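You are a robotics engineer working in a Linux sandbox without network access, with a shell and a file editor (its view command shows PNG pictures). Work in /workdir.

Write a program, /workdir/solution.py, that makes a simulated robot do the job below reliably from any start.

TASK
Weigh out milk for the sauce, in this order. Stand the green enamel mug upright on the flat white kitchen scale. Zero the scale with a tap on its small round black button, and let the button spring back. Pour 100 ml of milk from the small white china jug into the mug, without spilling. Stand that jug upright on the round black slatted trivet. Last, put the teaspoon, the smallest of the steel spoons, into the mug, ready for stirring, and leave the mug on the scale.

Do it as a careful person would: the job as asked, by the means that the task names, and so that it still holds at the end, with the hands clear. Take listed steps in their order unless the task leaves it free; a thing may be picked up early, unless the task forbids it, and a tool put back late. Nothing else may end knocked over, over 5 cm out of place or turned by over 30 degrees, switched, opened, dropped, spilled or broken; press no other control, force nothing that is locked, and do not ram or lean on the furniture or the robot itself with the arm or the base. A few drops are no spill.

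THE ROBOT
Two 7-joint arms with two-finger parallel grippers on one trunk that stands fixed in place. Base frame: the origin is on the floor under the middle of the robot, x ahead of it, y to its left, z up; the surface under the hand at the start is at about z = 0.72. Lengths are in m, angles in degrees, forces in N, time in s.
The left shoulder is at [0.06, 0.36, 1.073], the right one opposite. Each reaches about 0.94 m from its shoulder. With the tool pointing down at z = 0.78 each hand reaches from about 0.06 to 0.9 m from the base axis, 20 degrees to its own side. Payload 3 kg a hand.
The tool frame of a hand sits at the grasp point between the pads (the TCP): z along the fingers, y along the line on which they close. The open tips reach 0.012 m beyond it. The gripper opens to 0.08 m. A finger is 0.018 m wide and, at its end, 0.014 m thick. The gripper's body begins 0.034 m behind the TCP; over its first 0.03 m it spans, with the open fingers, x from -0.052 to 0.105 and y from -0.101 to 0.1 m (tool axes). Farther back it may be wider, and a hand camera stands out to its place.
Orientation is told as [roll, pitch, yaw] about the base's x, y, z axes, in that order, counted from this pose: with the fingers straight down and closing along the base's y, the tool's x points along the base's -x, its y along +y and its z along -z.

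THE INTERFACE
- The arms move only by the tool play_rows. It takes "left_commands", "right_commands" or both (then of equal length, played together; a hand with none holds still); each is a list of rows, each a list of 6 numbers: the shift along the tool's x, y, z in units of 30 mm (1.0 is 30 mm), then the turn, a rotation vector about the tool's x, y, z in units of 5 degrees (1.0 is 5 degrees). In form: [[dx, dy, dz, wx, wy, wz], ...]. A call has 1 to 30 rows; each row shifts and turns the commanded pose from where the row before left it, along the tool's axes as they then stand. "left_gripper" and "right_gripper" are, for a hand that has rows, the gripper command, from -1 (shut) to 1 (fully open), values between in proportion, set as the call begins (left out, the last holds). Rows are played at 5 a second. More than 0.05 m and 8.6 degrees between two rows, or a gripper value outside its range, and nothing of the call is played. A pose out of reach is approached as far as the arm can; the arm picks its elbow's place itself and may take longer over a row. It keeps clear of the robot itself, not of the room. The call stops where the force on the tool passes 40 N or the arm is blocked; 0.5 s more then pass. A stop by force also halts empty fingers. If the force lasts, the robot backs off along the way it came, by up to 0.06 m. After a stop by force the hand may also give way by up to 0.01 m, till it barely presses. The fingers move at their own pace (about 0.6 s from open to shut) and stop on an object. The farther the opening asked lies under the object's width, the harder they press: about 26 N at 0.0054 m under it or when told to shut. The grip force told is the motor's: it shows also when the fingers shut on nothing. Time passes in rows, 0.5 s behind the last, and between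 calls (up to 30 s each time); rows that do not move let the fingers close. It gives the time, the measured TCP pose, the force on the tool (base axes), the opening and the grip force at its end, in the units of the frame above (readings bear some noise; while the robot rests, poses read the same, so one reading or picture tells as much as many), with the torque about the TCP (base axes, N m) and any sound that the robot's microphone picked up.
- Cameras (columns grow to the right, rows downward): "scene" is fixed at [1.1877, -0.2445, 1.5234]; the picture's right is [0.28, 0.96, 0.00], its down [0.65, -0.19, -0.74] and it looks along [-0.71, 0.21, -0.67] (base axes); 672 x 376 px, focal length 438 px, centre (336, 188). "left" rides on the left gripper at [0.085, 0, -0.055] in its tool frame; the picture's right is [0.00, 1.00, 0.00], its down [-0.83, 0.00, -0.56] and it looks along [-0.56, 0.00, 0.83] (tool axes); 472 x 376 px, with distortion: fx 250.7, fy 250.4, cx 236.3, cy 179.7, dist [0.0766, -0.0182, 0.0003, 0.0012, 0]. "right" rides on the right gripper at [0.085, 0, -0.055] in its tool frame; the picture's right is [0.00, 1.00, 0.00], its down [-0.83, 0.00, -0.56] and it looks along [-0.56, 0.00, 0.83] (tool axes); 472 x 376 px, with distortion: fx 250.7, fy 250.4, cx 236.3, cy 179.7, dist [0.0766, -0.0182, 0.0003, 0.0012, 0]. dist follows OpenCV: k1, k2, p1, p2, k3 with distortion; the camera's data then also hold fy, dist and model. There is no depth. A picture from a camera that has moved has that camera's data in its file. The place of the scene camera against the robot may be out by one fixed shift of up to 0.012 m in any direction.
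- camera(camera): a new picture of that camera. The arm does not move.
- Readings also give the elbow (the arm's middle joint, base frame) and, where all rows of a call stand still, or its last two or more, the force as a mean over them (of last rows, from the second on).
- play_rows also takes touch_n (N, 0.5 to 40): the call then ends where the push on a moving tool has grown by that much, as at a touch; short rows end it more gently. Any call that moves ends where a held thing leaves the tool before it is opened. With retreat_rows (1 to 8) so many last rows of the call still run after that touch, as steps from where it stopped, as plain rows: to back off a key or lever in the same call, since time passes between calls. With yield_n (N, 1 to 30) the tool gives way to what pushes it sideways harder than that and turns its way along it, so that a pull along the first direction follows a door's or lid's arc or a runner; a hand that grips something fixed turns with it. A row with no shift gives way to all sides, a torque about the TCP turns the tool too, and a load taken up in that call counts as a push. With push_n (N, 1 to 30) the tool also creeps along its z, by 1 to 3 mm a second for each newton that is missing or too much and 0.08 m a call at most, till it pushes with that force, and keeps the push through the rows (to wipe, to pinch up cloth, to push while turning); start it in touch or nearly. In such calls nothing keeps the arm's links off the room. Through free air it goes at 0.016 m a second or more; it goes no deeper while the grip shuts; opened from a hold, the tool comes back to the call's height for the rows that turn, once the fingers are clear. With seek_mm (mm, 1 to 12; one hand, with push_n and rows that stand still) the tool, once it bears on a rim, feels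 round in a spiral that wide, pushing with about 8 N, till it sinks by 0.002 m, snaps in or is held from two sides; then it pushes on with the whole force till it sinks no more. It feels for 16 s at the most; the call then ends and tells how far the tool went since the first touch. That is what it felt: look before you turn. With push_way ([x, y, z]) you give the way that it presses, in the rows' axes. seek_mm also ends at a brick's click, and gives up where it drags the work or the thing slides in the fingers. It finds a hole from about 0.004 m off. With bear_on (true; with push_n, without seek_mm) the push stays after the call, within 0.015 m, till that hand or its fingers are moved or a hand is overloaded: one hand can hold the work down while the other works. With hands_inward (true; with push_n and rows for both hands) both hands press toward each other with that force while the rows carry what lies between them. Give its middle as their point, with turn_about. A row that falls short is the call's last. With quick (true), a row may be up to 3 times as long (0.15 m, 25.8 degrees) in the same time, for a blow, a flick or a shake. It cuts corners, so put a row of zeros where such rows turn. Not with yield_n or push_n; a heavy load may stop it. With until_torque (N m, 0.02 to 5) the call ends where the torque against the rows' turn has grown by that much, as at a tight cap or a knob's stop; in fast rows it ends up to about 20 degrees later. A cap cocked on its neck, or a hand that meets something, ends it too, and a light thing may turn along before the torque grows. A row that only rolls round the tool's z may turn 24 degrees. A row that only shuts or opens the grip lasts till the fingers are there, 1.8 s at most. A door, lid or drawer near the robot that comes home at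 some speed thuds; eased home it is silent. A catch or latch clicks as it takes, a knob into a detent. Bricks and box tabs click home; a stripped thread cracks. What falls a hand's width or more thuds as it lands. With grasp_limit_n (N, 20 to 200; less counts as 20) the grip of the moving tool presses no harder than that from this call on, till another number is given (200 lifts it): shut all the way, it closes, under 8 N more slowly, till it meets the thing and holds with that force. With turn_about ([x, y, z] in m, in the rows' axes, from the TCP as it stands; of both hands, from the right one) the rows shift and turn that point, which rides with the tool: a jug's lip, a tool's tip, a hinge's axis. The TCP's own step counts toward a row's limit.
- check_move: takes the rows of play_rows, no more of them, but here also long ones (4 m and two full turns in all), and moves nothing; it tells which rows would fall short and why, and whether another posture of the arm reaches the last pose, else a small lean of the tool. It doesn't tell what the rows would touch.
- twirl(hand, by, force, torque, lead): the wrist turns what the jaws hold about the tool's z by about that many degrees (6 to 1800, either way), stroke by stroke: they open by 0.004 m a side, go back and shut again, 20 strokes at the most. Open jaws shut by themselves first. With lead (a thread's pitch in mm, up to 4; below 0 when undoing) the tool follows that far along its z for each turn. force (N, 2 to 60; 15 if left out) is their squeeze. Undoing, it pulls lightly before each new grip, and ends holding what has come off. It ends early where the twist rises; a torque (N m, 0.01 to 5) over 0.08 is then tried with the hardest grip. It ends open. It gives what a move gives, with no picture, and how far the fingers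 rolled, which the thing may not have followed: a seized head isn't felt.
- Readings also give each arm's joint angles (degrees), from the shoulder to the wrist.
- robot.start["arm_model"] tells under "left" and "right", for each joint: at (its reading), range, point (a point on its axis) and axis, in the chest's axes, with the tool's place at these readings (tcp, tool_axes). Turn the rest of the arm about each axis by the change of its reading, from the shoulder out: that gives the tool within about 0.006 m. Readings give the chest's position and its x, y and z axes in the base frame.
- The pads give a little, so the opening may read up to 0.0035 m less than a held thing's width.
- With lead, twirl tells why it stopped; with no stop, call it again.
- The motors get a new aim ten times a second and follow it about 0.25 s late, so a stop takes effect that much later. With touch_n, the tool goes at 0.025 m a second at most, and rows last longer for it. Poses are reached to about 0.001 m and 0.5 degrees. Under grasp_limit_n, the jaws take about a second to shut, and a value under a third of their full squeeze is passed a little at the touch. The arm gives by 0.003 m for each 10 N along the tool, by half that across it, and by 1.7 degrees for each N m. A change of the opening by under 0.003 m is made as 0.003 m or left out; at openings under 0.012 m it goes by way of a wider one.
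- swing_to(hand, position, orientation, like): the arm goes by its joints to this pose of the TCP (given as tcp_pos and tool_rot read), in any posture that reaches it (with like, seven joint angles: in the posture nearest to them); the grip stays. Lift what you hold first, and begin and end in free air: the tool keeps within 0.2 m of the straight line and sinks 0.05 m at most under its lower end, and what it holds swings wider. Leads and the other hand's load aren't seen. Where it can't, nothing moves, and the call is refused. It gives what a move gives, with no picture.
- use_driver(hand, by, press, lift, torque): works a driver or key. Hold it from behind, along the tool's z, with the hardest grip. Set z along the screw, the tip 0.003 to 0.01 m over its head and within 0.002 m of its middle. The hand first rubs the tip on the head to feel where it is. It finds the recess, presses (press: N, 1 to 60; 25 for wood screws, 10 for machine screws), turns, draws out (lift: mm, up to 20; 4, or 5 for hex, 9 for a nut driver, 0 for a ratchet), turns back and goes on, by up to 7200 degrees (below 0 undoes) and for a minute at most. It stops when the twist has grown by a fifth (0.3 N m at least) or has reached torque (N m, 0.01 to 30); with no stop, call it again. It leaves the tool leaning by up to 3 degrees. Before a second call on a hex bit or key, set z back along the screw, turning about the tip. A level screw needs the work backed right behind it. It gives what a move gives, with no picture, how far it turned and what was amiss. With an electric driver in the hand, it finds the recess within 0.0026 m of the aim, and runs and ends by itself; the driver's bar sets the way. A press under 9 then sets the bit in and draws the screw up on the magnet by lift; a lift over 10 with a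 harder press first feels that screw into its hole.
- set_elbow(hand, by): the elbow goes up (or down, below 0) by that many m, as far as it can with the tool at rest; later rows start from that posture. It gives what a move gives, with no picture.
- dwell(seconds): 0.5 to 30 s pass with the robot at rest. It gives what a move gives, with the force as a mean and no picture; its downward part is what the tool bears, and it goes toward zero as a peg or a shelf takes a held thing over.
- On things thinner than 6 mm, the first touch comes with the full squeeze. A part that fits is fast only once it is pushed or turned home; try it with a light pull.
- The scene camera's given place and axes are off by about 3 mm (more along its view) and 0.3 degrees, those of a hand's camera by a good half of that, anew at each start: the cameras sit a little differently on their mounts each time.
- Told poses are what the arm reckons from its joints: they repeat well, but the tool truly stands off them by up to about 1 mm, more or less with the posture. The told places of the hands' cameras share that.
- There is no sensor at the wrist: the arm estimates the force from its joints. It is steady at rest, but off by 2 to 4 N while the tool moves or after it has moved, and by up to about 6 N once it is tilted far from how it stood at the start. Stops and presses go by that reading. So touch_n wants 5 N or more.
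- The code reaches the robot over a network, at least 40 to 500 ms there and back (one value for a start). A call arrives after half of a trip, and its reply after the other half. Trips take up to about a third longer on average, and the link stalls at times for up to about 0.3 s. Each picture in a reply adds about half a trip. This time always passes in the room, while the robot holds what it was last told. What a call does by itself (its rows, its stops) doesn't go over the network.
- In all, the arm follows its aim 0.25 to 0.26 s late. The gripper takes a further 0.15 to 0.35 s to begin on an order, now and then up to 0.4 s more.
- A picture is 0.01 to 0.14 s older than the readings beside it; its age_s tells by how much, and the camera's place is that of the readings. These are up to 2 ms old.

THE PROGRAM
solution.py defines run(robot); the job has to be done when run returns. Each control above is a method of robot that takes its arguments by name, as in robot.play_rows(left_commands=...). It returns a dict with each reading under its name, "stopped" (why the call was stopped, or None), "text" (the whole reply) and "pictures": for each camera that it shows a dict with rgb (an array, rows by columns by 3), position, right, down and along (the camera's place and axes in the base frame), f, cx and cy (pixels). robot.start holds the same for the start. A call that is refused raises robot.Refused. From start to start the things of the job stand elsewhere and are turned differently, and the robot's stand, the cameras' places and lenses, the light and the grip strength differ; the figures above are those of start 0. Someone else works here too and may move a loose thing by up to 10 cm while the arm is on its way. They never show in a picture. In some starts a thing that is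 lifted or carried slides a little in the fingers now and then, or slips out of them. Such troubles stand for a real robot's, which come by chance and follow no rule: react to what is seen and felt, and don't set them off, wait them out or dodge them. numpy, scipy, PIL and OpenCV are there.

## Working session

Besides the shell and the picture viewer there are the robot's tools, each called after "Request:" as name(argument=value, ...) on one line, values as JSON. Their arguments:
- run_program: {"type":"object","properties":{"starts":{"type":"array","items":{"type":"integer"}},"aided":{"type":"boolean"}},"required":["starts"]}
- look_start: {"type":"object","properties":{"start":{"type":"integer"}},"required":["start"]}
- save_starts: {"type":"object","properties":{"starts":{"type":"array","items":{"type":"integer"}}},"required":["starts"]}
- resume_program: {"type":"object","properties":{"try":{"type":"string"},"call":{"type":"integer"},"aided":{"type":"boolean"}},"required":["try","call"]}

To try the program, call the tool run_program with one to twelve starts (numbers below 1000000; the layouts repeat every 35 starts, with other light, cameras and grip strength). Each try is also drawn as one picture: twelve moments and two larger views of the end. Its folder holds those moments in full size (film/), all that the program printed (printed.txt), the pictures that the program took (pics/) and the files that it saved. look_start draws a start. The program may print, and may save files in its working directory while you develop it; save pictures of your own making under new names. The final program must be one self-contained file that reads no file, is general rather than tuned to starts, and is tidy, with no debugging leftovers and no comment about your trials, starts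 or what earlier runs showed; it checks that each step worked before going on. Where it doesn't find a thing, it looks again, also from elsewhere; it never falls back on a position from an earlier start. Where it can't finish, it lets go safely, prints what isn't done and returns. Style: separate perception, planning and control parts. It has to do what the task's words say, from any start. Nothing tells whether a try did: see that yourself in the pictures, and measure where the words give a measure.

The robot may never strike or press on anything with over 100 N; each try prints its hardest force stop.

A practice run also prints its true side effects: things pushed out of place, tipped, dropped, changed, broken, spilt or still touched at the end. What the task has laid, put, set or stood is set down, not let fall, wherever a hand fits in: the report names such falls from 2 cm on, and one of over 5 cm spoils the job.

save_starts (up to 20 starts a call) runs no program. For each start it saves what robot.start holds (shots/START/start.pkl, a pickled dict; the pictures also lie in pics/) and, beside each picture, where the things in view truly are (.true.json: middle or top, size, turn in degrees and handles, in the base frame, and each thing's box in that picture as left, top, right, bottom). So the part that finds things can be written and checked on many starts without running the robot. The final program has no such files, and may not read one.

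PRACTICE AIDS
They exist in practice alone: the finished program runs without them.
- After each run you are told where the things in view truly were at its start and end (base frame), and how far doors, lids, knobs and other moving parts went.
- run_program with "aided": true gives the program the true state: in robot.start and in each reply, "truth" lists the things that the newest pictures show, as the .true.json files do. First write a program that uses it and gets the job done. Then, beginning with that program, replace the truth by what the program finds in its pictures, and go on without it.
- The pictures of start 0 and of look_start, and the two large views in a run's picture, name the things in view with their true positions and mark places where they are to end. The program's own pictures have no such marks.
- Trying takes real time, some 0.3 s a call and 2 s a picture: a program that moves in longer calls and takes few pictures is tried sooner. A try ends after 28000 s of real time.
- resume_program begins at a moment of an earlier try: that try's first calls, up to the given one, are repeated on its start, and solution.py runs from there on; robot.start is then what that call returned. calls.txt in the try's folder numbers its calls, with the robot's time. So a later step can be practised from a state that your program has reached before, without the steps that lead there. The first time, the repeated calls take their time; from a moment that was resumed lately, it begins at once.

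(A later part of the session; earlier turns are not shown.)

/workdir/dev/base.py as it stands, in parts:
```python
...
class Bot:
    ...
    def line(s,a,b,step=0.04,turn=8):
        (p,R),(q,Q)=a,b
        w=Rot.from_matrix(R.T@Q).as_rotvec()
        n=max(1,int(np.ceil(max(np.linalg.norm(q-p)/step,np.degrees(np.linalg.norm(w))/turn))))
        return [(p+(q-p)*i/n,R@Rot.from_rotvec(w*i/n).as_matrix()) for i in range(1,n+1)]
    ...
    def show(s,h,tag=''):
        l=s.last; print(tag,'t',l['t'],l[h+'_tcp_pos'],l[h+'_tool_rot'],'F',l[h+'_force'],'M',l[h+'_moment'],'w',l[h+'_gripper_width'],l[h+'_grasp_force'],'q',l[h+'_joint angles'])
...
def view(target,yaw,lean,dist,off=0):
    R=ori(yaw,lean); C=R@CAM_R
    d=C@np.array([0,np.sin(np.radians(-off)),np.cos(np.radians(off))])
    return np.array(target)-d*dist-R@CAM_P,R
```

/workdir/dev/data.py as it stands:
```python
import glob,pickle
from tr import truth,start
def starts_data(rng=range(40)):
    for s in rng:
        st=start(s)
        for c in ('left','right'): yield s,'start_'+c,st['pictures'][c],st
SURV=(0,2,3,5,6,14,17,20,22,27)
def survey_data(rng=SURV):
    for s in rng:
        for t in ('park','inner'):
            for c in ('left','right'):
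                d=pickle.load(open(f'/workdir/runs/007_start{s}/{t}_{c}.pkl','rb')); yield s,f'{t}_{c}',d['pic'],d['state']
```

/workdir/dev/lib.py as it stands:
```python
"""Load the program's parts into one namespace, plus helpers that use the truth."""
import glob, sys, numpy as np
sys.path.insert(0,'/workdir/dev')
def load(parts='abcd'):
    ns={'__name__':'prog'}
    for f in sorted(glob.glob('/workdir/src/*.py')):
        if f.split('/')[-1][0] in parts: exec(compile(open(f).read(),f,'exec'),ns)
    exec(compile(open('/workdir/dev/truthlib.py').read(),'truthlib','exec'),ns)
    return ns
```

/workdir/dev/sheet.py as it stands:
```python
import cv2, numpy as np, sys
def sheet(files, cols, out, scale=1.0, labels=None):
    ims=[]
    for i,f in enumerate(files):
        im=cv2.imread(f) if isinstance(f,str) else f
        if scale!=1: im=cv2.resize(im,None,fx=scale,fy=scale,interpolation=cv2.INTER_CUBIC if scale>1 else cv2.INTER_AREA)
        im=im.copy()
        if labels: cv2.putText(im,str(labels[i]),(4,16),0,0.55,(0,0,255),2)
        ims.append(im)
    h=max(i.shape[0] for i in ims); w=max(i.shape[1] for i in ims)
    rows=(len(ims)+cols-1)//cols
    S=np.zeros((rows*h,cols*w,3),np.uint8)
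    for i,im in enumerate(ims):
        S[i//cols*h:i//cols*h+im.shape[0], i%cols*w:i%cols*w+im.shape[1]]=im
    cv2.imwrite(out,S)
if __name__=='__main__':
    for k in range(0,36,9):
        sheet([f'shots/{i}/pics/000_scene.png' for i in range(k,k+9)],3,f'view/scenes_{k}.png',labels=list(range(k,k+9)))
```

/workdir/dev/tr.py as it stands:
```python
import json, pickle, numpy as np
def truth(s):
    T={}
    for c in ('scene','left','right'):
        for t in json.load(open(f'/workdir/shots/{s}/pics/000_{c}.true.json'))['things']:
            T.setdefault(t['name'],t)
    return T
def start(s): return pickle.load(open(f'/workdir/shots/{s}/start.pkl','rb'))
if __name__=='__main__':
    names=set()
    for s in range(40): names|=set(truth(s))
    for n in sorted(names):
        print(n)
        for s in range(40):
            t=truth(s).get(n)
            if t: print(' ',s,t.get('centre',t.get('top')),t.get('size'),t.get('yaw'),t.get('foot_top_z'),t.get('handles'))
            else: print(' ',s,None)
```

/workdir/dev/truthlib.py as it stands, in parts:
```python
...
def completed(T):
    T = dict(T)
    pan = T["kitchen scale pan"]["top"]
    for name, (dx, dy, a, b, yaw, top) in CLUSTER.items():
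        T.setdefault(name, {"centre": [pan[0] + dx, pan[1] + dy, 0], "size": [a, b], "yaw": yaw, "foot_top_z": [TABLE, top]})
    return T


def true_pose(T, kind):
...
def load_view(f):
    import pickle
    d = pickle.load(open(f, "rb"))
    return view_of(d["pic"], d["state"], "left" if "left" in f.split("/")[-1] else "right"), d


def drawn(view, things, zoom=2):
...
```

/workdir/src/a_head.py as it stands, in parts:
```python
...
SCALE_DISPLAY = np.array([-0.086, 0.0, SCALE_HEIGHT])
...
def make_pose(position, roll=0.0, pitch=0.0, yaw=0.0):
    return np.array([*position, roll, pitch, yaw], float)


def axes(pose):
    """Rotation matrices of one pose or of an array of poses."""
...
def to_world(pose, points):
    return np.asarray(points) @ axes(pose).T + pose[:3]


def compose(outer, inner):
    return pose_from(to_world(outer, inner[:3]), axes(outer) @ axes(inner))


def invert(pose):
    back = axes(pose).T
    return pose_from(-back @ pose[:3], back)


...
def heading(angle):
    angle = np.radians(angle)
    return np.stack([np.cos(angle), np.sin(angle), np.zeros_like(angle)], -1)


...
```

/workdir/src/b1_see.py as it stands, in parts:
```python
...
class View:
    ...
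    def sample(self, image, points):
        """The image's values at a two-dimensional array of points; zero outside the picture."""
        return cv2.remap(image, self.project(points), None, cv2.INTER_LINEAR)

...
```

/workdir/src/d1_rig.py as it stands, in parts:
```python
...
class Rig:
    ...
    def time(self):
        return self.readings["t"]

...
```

View /workdir/view/b.png

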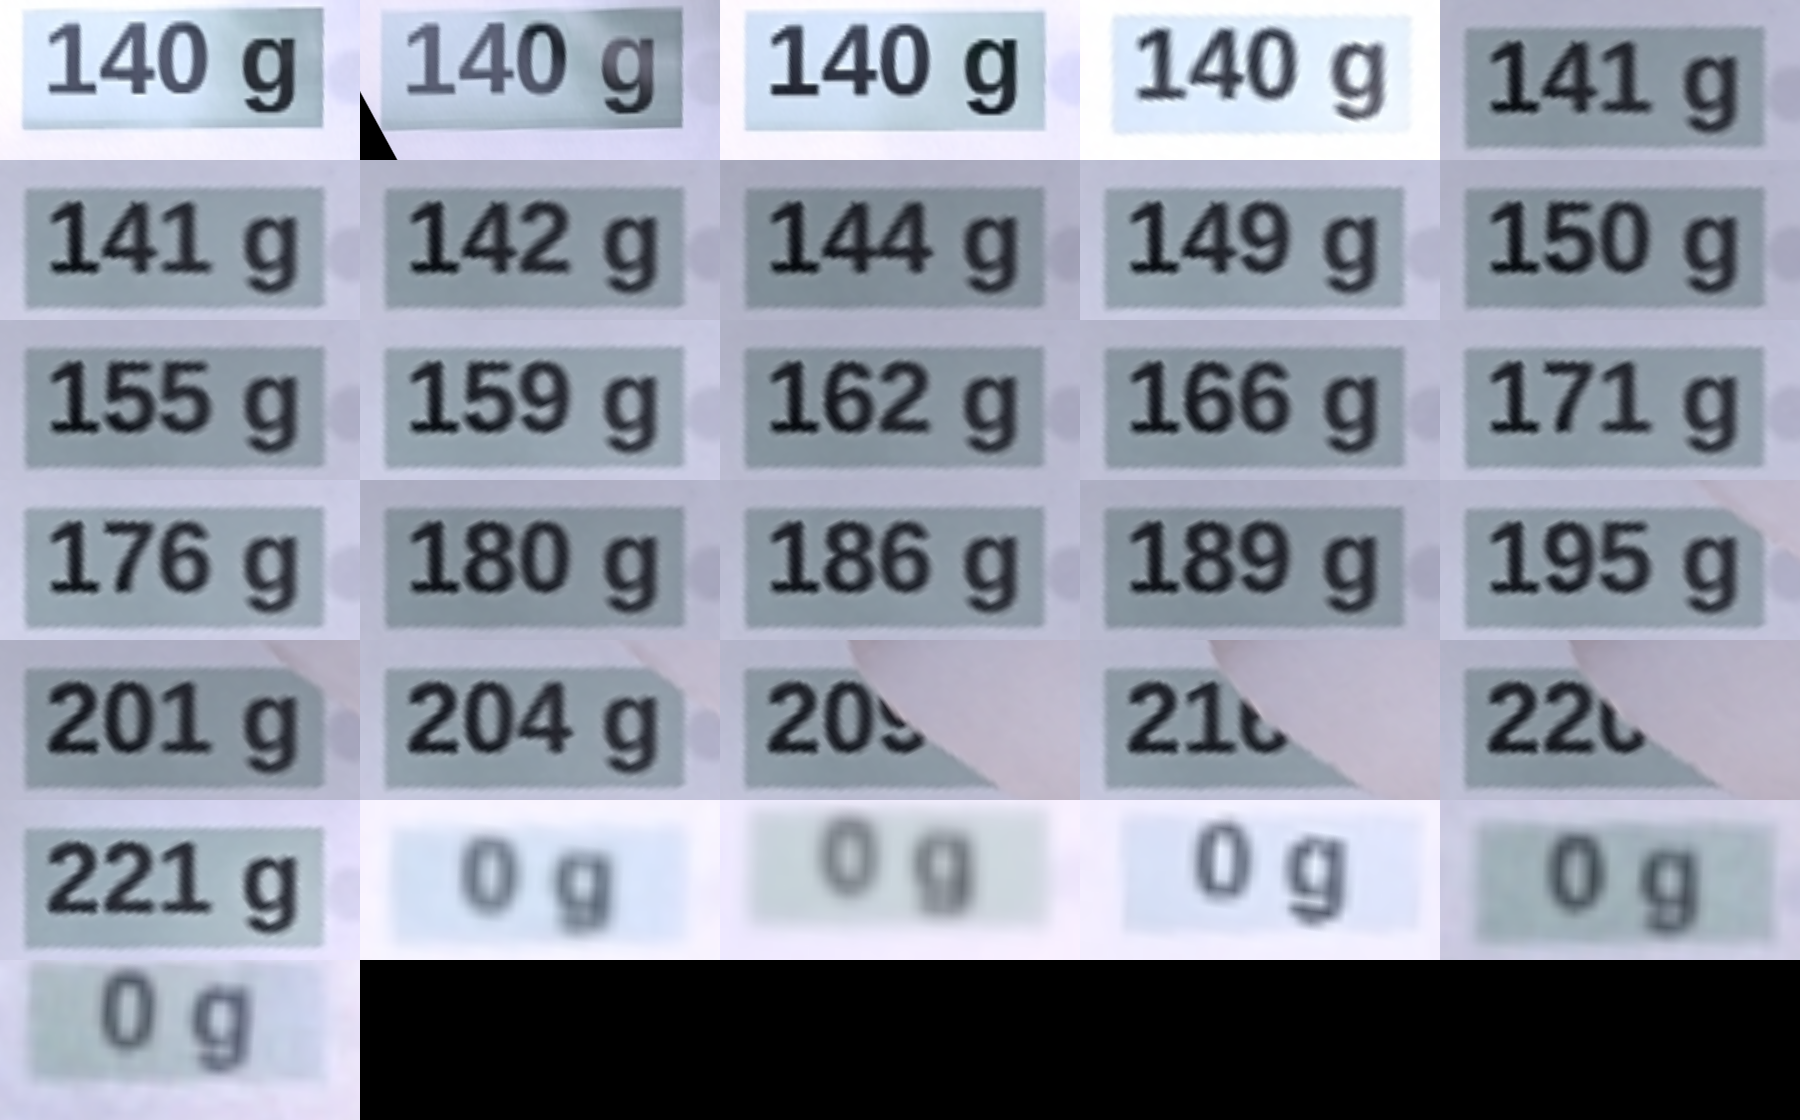

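```bash
cd /workdir; cat > src/b3_display.py <<'EOF'


class Display:
    """Reads the scale by matching its display against drawings of all the numbers it may show."""

    VALUES = np.arange(-20, 400)
    PIXEL, SHAPE, LEEWAY = 0.0005, (44, 112), 11
    UNIT, BASELINE = 0.000202, -0.0052  # of the glyphs' coordinates
    # Each glyph's width and its strokes, as x, y, x, y, ...
    GLYPHS = {
        "0": (55.6, [28, 64, 41, 57, 45, 34, 41, 12, 28, 5, 15, 12, 11, 34, 15, 57, 28, 64]),
        "1": (55.6, [12, 51, 30, 63], [30, 63, 30, 6], [11, 5, 48, 5]),
        "2": (55.6, [11, 52, 17, 61, 28, 64, 39, 60, 43, 50, 38, 38, 25, 27, 14, 16, 10, 6], [10, 5, 47, 5]),
        "3": (55.6, [11, 53, 17, 61, 28, 64, 39, 61, 43, 51, 38, 41, 24, 36],
              [24, 35, 39, 31, 45, 20, 39, 8, 28, 5, 16, 8, 10, 17]),
        "4": (55.6, [39, 5, 39, 64], [36, 63, 7, 20], [7, 19, 50, 19]),
        "5": (55.6, [45, 63, 15, 63], [15, 63, 13, 35], [13, 35, 29, 41, 41, 36, 45, 23, 40, 9, 28, 5, 16, 8, 11, 15]),
        "6": (55.6, [43, 57, 30, 64, 17, 58, 11, 40, 11, 25, 16, 10, 29, 5, 41, 10, 45, 22, 41, 35, 29, 40, 12, 31]),
        "7": (55.6, [9, 63, 45, 63], [45, 62, 32, 40, 24, 21, 22, 5]),
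        "8": (55.6, [28, 37, 15, 42, 12, 52, 17, 62, 28, 65, 39, 62, 44, 52, 41, 42, 28, 37],
              [28, 36, 14, 31, 10, 20, 15, 8, 28, 4, 41, 8, 46, 20, 42, 31, 28, 36]),
        "9": (55.6, [12, 12, 26, 5, 39, 11, 45, 29, 45, 44, 39, 59, 27, 64, 15, 59, 10, 46, 15, 33, 26, 28, 44, 37]),
        "g": (61.1, [46, 36, 28, 49, 15, 42, 11, 27, 15, 12, 28, 5, 46, 18],
              [48, 48, 48, 24, 47, 1, 43, -11, 31, -16, 19, -14, 14, -8]),
        "-": (33.3, [10, 26, 24, 26]),
        " ": (27.8,),
    }

    def __init__(self):
        curves = {sign: [CubicSpline(np.linspace(0, 1, len(s) // 2), np.reshape(s, (-1, 2)))(np.linspace(0, 1, 30))
                         for s in strokes] for sign, (_, *strokes) in self.GLYPHS.items()}
        self.patterns = self._normalised(np.array([self._drawing(f"{value} g", curves) for value in self.VALUES]))

    def _drawing(self, text, curves):
        fine = self.PIXEL / 4
        canvas = np.zeros(np.multiply(self.SHAPE, 4), np.uint8)
        pen = np.array([-sum(self.GLYPHS[sign][0] for sign in text) / 2, self.BASELINE / self.UNIT])
        for sign in text:
            lines = [(pen + curve) * [1, -1] * self.UNIT / fine + np.divide(canvas.shape[::-1], 2) for curve in curves[sign]]
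            cv2.polylines(canvas, [line.astype(np.int32) for line in lines], False, 255, round(12 * self.UNIT / fine))
            pen[0] += self.GLYPHS[sign][0]
        small = cv2.resize(canvas, self.SHAPE[::-1], interpolation=cv2.INTER_AREA)
        return cv2.GaussianBlur(small.astype(np.float32), (0, 0), 1.3)

    @staticmethod
    def _normalised(images):
        rows = images.reshape(-1, images.shape[-2] * images.shape[-1])
        rows = rows - rows.mean(1, keepdims=True)
        return rows / np.maximum(np.linalg.norm(rows, axis=1, keepdims=True), 1e-6)

    def read(self, view, scale):
        """The grams shown, or None if the display is not legible."""
        shape = np.add(self.SHAPE, 2 * self.LEEWAY)
        down, right = (np.indices(shape) - (shape[:, None, None] - 1) / 2) * self.PIXEL
        grey = view.sample(view.rgb, to_world(scale, SCALE_DISPLAY + np.dstack([-down, -right, 0 * down]))).mean(2)
        ink = 1 - grey / np.maximum(ndimage.grey_closing(grey, 13), 1)
        windows = self._normalised(np.lib.stride_tricks.sliding_window_view(ink, self.SHAPE))
        scores = (windows @ self.patterns.T).max(0)
        self.last = np.sort(scores)[::-1][:2]
        return int(self.VALUES[scores.argmax()]) if scores.max() > 0.82 else None
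EOF
cat > dev/t_ocr.py <<'EOF'
import sys,time,glob
from lib import load
ns=load('abc'); globals().update(ns)
from data import *
from sheet import sheet
np.set_printoptions(precision=3,suppress=True,linewidth=220)
T=completed(truth(9)); sc=true_pose(T,'scale')
t0=time.time(); D=Display(); print(time.time()-t0)
fs=sorted(glob.glob('/workdir/runs/004_start9/b?_left.pkl'))+[f'/workdir/runs/005_start9/p{t}{c}_left.pkl' for t in (60,63,66,69,72,75,78) for c in 'abc']+['/workdir/runs/005_start9/q0_left.pkl']
for f in fs:
    v,d=load_view(f); t0=time.time(); print(f[-14:],D.read(v,sc),D.last,round(time.time()-t0,3))
for s in SURV:
    sc=true_pose(completed(truth(s)),'scale')
    if sc is None: continue
    print(s,[(D.read(load_view(f'/workdir/runs/007_start{s}/{t}.pkl')[0],sc),D.last) for t in ('inner_left','inner_right','park_left','park_right')])
ims=[]
for val in (123,345,367,389,0,-5):
    p=D.patterns[val+20].reshape(D.SHAPE); ims.append(cv2.resize(np.dstack([(255-(p-p.min())/np.ptp(p)*255).astype(np.uint8)]*3),None,fx=3,fy=3))
sheet(ims,3,'/workdir/view/b.png')
EOF
cd dev; OMP_NUM_THREADS=1 python t_ocr.py
```

```text
0.11078286170959473
t9/b0_left.pkl 140 [0.914 0.887] 0.021
t9/b1_left.pkl 140 [0.904 0.872] 0.018
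t9/b2_left.pkl 140 [0.937 0.906] 0.019
t9/b3_left.pkl 140 [0.958 0.926] 0.017
/p60a_left.pkl 141 [0.952 0.887] 0.017
/p60b_left.pkl 141 [0.953 0.885] 0.017
/p60c_left.pkl 142 [0.955 0.905] 0.017
/p63a_left.pkl 144 [0.951 0.885] 0.017
/p63b_left.pkl 149 [0.957 0.931] 0.017
/p63c_left.pkl 150 [0.955 0.936] 0.017
/p66a_left.pkl 155 [0.949 0.93 ] 0.017
/p66b_left.pkl 159 [0.955 0.936] 0.017
/p66c_left.pkl 162 [0.956 0.941] 0.018
/p69a_left.pkl 166 [0.95  0.936] 0.017
/p69b_left.pkl 171 [0.948 0.888] 0.017
/p69c_left.pkl 176 [0.95  0.933] 0.017
/p72a_left.pkl 180 [0.956 0.935] 0.017
/p72b_left.pkl 186 [0.952 0.937] 0.018
/p72c_left.pkl 189 [0.957 0.937] 0.018
/p75a_left.pkl 195 [0.953 0.933] 0.017
/p75b_left.pkl 201 [0.957 0.929] 0.017
/p75c_left.pkl 204 [0.956 0.929] 0.017
/p78a_left.pkl None [0.621 0.618] 0.017
/p78b_left.pkl None [0.617 0.611] 0.017
/p78c_left.pkl None [0.633 0.633] 0.017
t9/q0_left.pkl 221 [0.959 0.908] 0.017
0 [(0, array([0.866, 0.846], dtype=float32)), (None, array([0.285, 0.274], dtype=float32)), (None, array([0.727, 0.719], dtype=float32)), (None, array([0.728, 0.714], dtype=float32))]
2 [(0, array([0.836, 0.814], dtype=float32)), (0, array([0.869, 0.84 ], dtype=float32)), (None, array([0.661, 0.654], dtype=float32)), (None, array([0.658, 0.637], dtype=float32))]
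3 [(0, array([0.879, 0.85 ], dtype=float32)), (0, array([0.868, 0.851], dtype=float32)), (None, array([0.758, 0.743], dtype=float32)), (None, array([0.633, 0.629], dtype=float32))]
5 [(0, array([0.846, 0.831], dtype=float32)), (0, array([0.85, 0.83], dtype=float32)), (9, array([0.842, 0.83 ], dtype=float32)), (None, array([0.633, 0.616], dtype=float32))]
6 [(0, array([0.872, 0.849], dtype=float32)), (None, array([0.294, 0.287], dtype=float32)), (0, array([0.833, 0.814], dtype=float32)), (None, array([0.697, 0.692], dtype=float32))]
14 [(0, array([0.884, 0.856], dtype=float32)), (None, array([0.291, 0.284], dtype=float32)), (0, array([0.869, 0.842], dtype=float32)), (None, array([0.721, 0.712], dtype=float32))]
17 [(0, array([0.86 , 0.832], dtype=float32)), (0, array([0.884, 0.859], dtype=float32)), (None, array([0.803, 0.801], dtype=float32)), (None, array([0.816, 0.81 ], dtype=float32))]
20 [(0, array([0.896, 0.874], dtype=float32)), (None, array([0.198, 0.196], dtype=float32)), (None, array([0.736, 0.735], dtype=float32)), (None, array([0.739, 0.738], dtype=float32))]
22 [(0, array([0.86 , 0.837], dtype=float32)), (0, array([0.857, 0.841], dtype=float32)), (0, array([0.842, 0.823], dtype=float32)), (None, array([0.801, 0.778], dtype=float32))]
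27 [(0, array([0.826, 0.817], dtype=float32)), (None, array([0.127, 0.126], dtype=float32)), (None, array([0.681, 0.681], dtype=float32)), (None, array([0.62 , 0.618], dtype=float32))]
```

View /workdir/view/b.png

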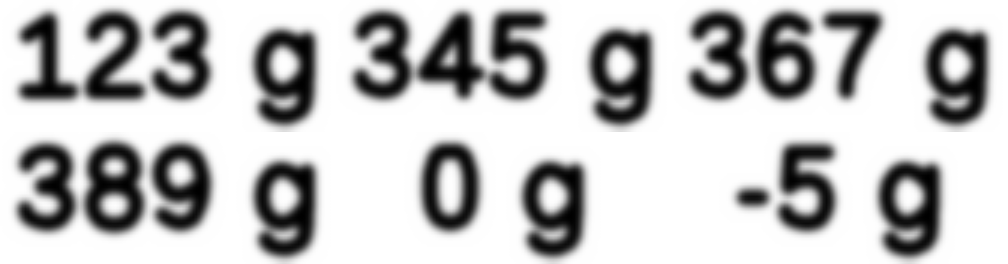

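```bash
cd /workdir/dev; ls ../runs/006_start13/*.pkl ../runs/004_start9/*.pkl | xargs -n1 basename | tr '\n' ' '; cat >> truthlib.py <<'EOF'


def true_jug(m):
    c = np.array(m["centre"]); az = m["yaw"] + 180
    h = np.array(m["handles"][0]) - c
    t = np.degrees(np.arctan2(h[2], -h @ heading(az)) - np.arctan2(0.014, 0.053))
    p = make_pose((0, 0, 0), pitch=m["tilt"] * (1 if t > 0 else -1), yaw=az)
    p[:3] = c - axes(p) @ [-0.0175, 0, 0.05]
    return p
EOF
cat > t_hand.py <<'EOF'
import sys,time,glob
from lib import load
ns=load('abc'); globals().update(ns)
from sheet import sheet
np.set_printoptions(precision=3,suppress=True,linewidth=220)
ims=[]
fs=[f for f in sorted(glob.glob('/workdir/runs/006_start13/t*_right.pkl')) if 'pre' not in f and '/t6' not in f]
for f in fs:
    v,d=load_view(f); st=d['state']; hand=np.r_[st['right_tcp_pos'],st['right_tool_rot']]
    m=[t for t in d['truth'] if t['name']=='milk jug'][0]; tp=true_jug(m)
    th=compose(invert(tp),hand)
    t0=time.time()
    r=fit('jug',[v],compose(hand,invert(make_pose((0,0,0.0865)))),frame=hand,free=(0,2,4),span=(0.010,18))
    r=fit('jug',[v],r.pose,frame=hand,free=(1,3,5),span=(0.003,4),rounds=2)
    r=fit('jug',[v],r.pose,frame=hand,free=(0,2,4),span=(0.004,6),rounds=3)
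    h=compose(invert(r.pose),hand)
    print(f[-18:],round(r.score,2),'true',th*[1e3,1e3,1e3,1,1,1],'fit',h*[1e3,1e3,1e3,1,1,1],st['right_gripper_width'],round(time.time()-t0,1))
    ims.append(drawn(v,[('jug',r.pose)],1))
sheet(ims[:12],4,'/workdir/view/a.png')
EOF
OMP_NUM_THREADS=1 python t_hand.py
```

```text
b0_left.pkl b1_left.pkl b2_left.pkl b3_left.pkl j0_right.pkl j1_right.pkl j2_right.pkl j3_right.pkl m0_left.pkl m1_left.pkl m2_left.pkl m3_left.pkl m4_left.pkl m5_left.pkl p20_left.pkl t0_15_right.pkl t0_32_right.pkl t0back_right.pkl t0lift_right.pkl t0pre_right.pkl t1_15_right.pkl t1_32_right.pkl t1back_right.pkl t1lift_right.pkl t1pre_right.pkl t2_15_right.pkl t2_32_right.pkl t2back_right.pkl t2lift_right.pkl t2pre_right.pkl t3_15_right.pkl t3_32_right.pkl t3back_right.pkl t3lift_right.pkl t3pre_right.pkl t4_15_right.pkl t4_32_right.pkl t4back_right.pkl t4lift_right.pkl t4pre_right.pkl t5_15_right.pkl t5_32_right.pkl t5back_right.pkl t5lift_right.pkl t5pre_right.pkl t6_15_right.pkl t6_32_right.pkl t6back_right.pkl t6lift_right.pkl t6pre_right.pkl 13/t0_15_right.pkl 0.93 true [-0.12  -1.148 85.301  0.2   -0.3    0.   ] fit [-1.043 -0.88  87.557 -0.091  0.232  0.128] 0.0608 0.1
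13/t0_32_right.pkl 0.83 true [ 0.568 -0.605 85.464 -0.3    0.1    0.   ] fit [-0.861 -1.238 87.424 -0.049  0.887 -0.079] 0.0608 0.1
3/t0back_right.pkl 0.86 true [ 0.222 -1.091 85.     0.    -0.    -0.1  ] fit [-1.092 -1.215 87.614 -0.409  0.304  0.342] 0.0608 0.1
3/t0lift_right.pkl 0.91 true [ 0.118 -0.893 85.7    0.1    0.1    0.   ] fit [-1.344 -0.834 87.524  0.001 -0.334  0.082] 0.0608 0.1
13/t1_15_right.pkl 0.78 true [ 1.218 -0.288 79.803 -0.1    4.6    0.   ] fit [-0.122 -1.472 82.567  1.112  4.686 -0.281] 0.0627 0.1
13/t1_32_right.pkl 0.4 true [11.109 -0.73  83.594  0.533 38.099  1.076] fit [-4.115 -0.309 85.369  0.912 14.191  0.784] 0.0594 0.1
3/t1back_right.pkl 0.58 true [11.742 -0.829 85.694  0.24  26.197  1.003] fit [-1.642  1.091 92.889 -2.159 10.668  1.572] 0.0594 0.1
3/t1lift_right.pkl 0.77 true [ 0.232 -0.7   79.495 -0.1    1.     0.   ] fit [-1.018 -1.817 82.014  1.254 -0.119 -0.51 ] 0.0627 0.1
13/t2_15_right.pkl 0.83 true [-1.338 -0.392 90.255  0.152 -0.1   -0.193] fit [-2.02  -0.74  92.593  0.264  0.17   0.104] 0.0616 0.1
13/t2_32_right.pkl 0.7 true [-0.48  -0.563 89.643 -0.1    0.3   -0.   ] fit [-1.717 -1.053 92.07   0.38   0.929 -0.264] 0.0616 0.1
3/t2back_right.pkl 0.8 true [-0.61  0.59 89.9   0.    0.1   0.2 ] fit [-2.523 -0.901 92.708  0.604 -0.709 -0.356] 0.0616 0.1
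3/t2lift_right.pkl 0.91 true [-0.786 -0.117 90.4    0.1   -0.1   -0.   ] fit [-2.082 -1.059 92.506  0.313 -0.451 -0.016] 0.0616 0.1
13/t3_15_right.pkl 0.73 true [ 0.766 -0.497 74.841  0.058  2.4    0.194] fit [-0.789 -0.789 78.404 -0.174  1.733 -0.056] 0.0644 0.1
13/t3_32_right.pkl 0.72 true [ 6.464 -0.678 74.942  0.123 26.3   -0.189] fit [ 6.751 -0.723 78.644 -0.264 26.304 -0.197] 0.0641 0.1
3/t3back_right.pkl 0.7 true [ 5.19  -0.191 76.424 -0.462 21.     0.107] fit [ 4.993 -0.801 81.186 -0.295 19.866 -0.03 ] 0.0638 0.1
3/t3lift_right.pkl 0.71 true [ 0.434 -0.675 75.    -0.1    0.1   -0.3  ] fit [-1.382 -1.205 78.172  0.339 -0.819 -0.286] 0.0644 0.1
13/t4_15_right.pkl 0.82 true [ 0.564 -0.455 85.165  0.261 11.501 -0.65 ] fit [ 0.544 -1.642 86.963  0.863 11.981 -0.861] 0.0608 0.1
13/t4_32_right.pkl 0.83 true [ 0.686 -0.54  84.979  0.051 12.    -0.076] fit [-0.231 -0.707 88.18   0.096 11.766 -0.408] 0.0608 0.1
3/t4back_right.pkl 0.85 true [ 0.739 -0.206 84.685 -0.107 12.1   -0.201] fit [ 0.255 -0.645 87.757  0.208 11.641 -0.362] 0.0608 0.1
3/t4lift_right.pkl 0.8 true [ 0.627 -0.468 82.3    0.    10.1   -0.5  ] fit [-0.197 -1.535 84.868  0.696 10.313 -0.512] 0.0616 0.1
13/t5_15_right.pkl 0.65 true [  2.339  -0.328  83.465   0.107 -14.2    -0.102] fit [  2.267  -0.653  83.149  -0.859 -11.717   0.141] 0.0613 0.1
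13/t5_32_right.pkl 0.92 true [ 3.321 -0.373 84.162  0.2   -9.    -0.   ] fit [ 1.808 -0.654 86.015 -0.12  -9.276  0.143] 0.0613 0.1
3/t5back_right.pkl 0.66 true [ 3.034 -0.368 84.609 -0.059 -7.8   -0.183] fit [ 2.514 -1.225 86.46  -0.092 -7.555 -0.095] 0.0608 0.1
3/t5lift_right.pkl 0.46 true [  0.117  -0.185  83.      0.2   -24.8    -0.1  ] fit [ -3.627  -0.764  85.482   0.021 -26.47   -0.221] 0.0616 0.1
```

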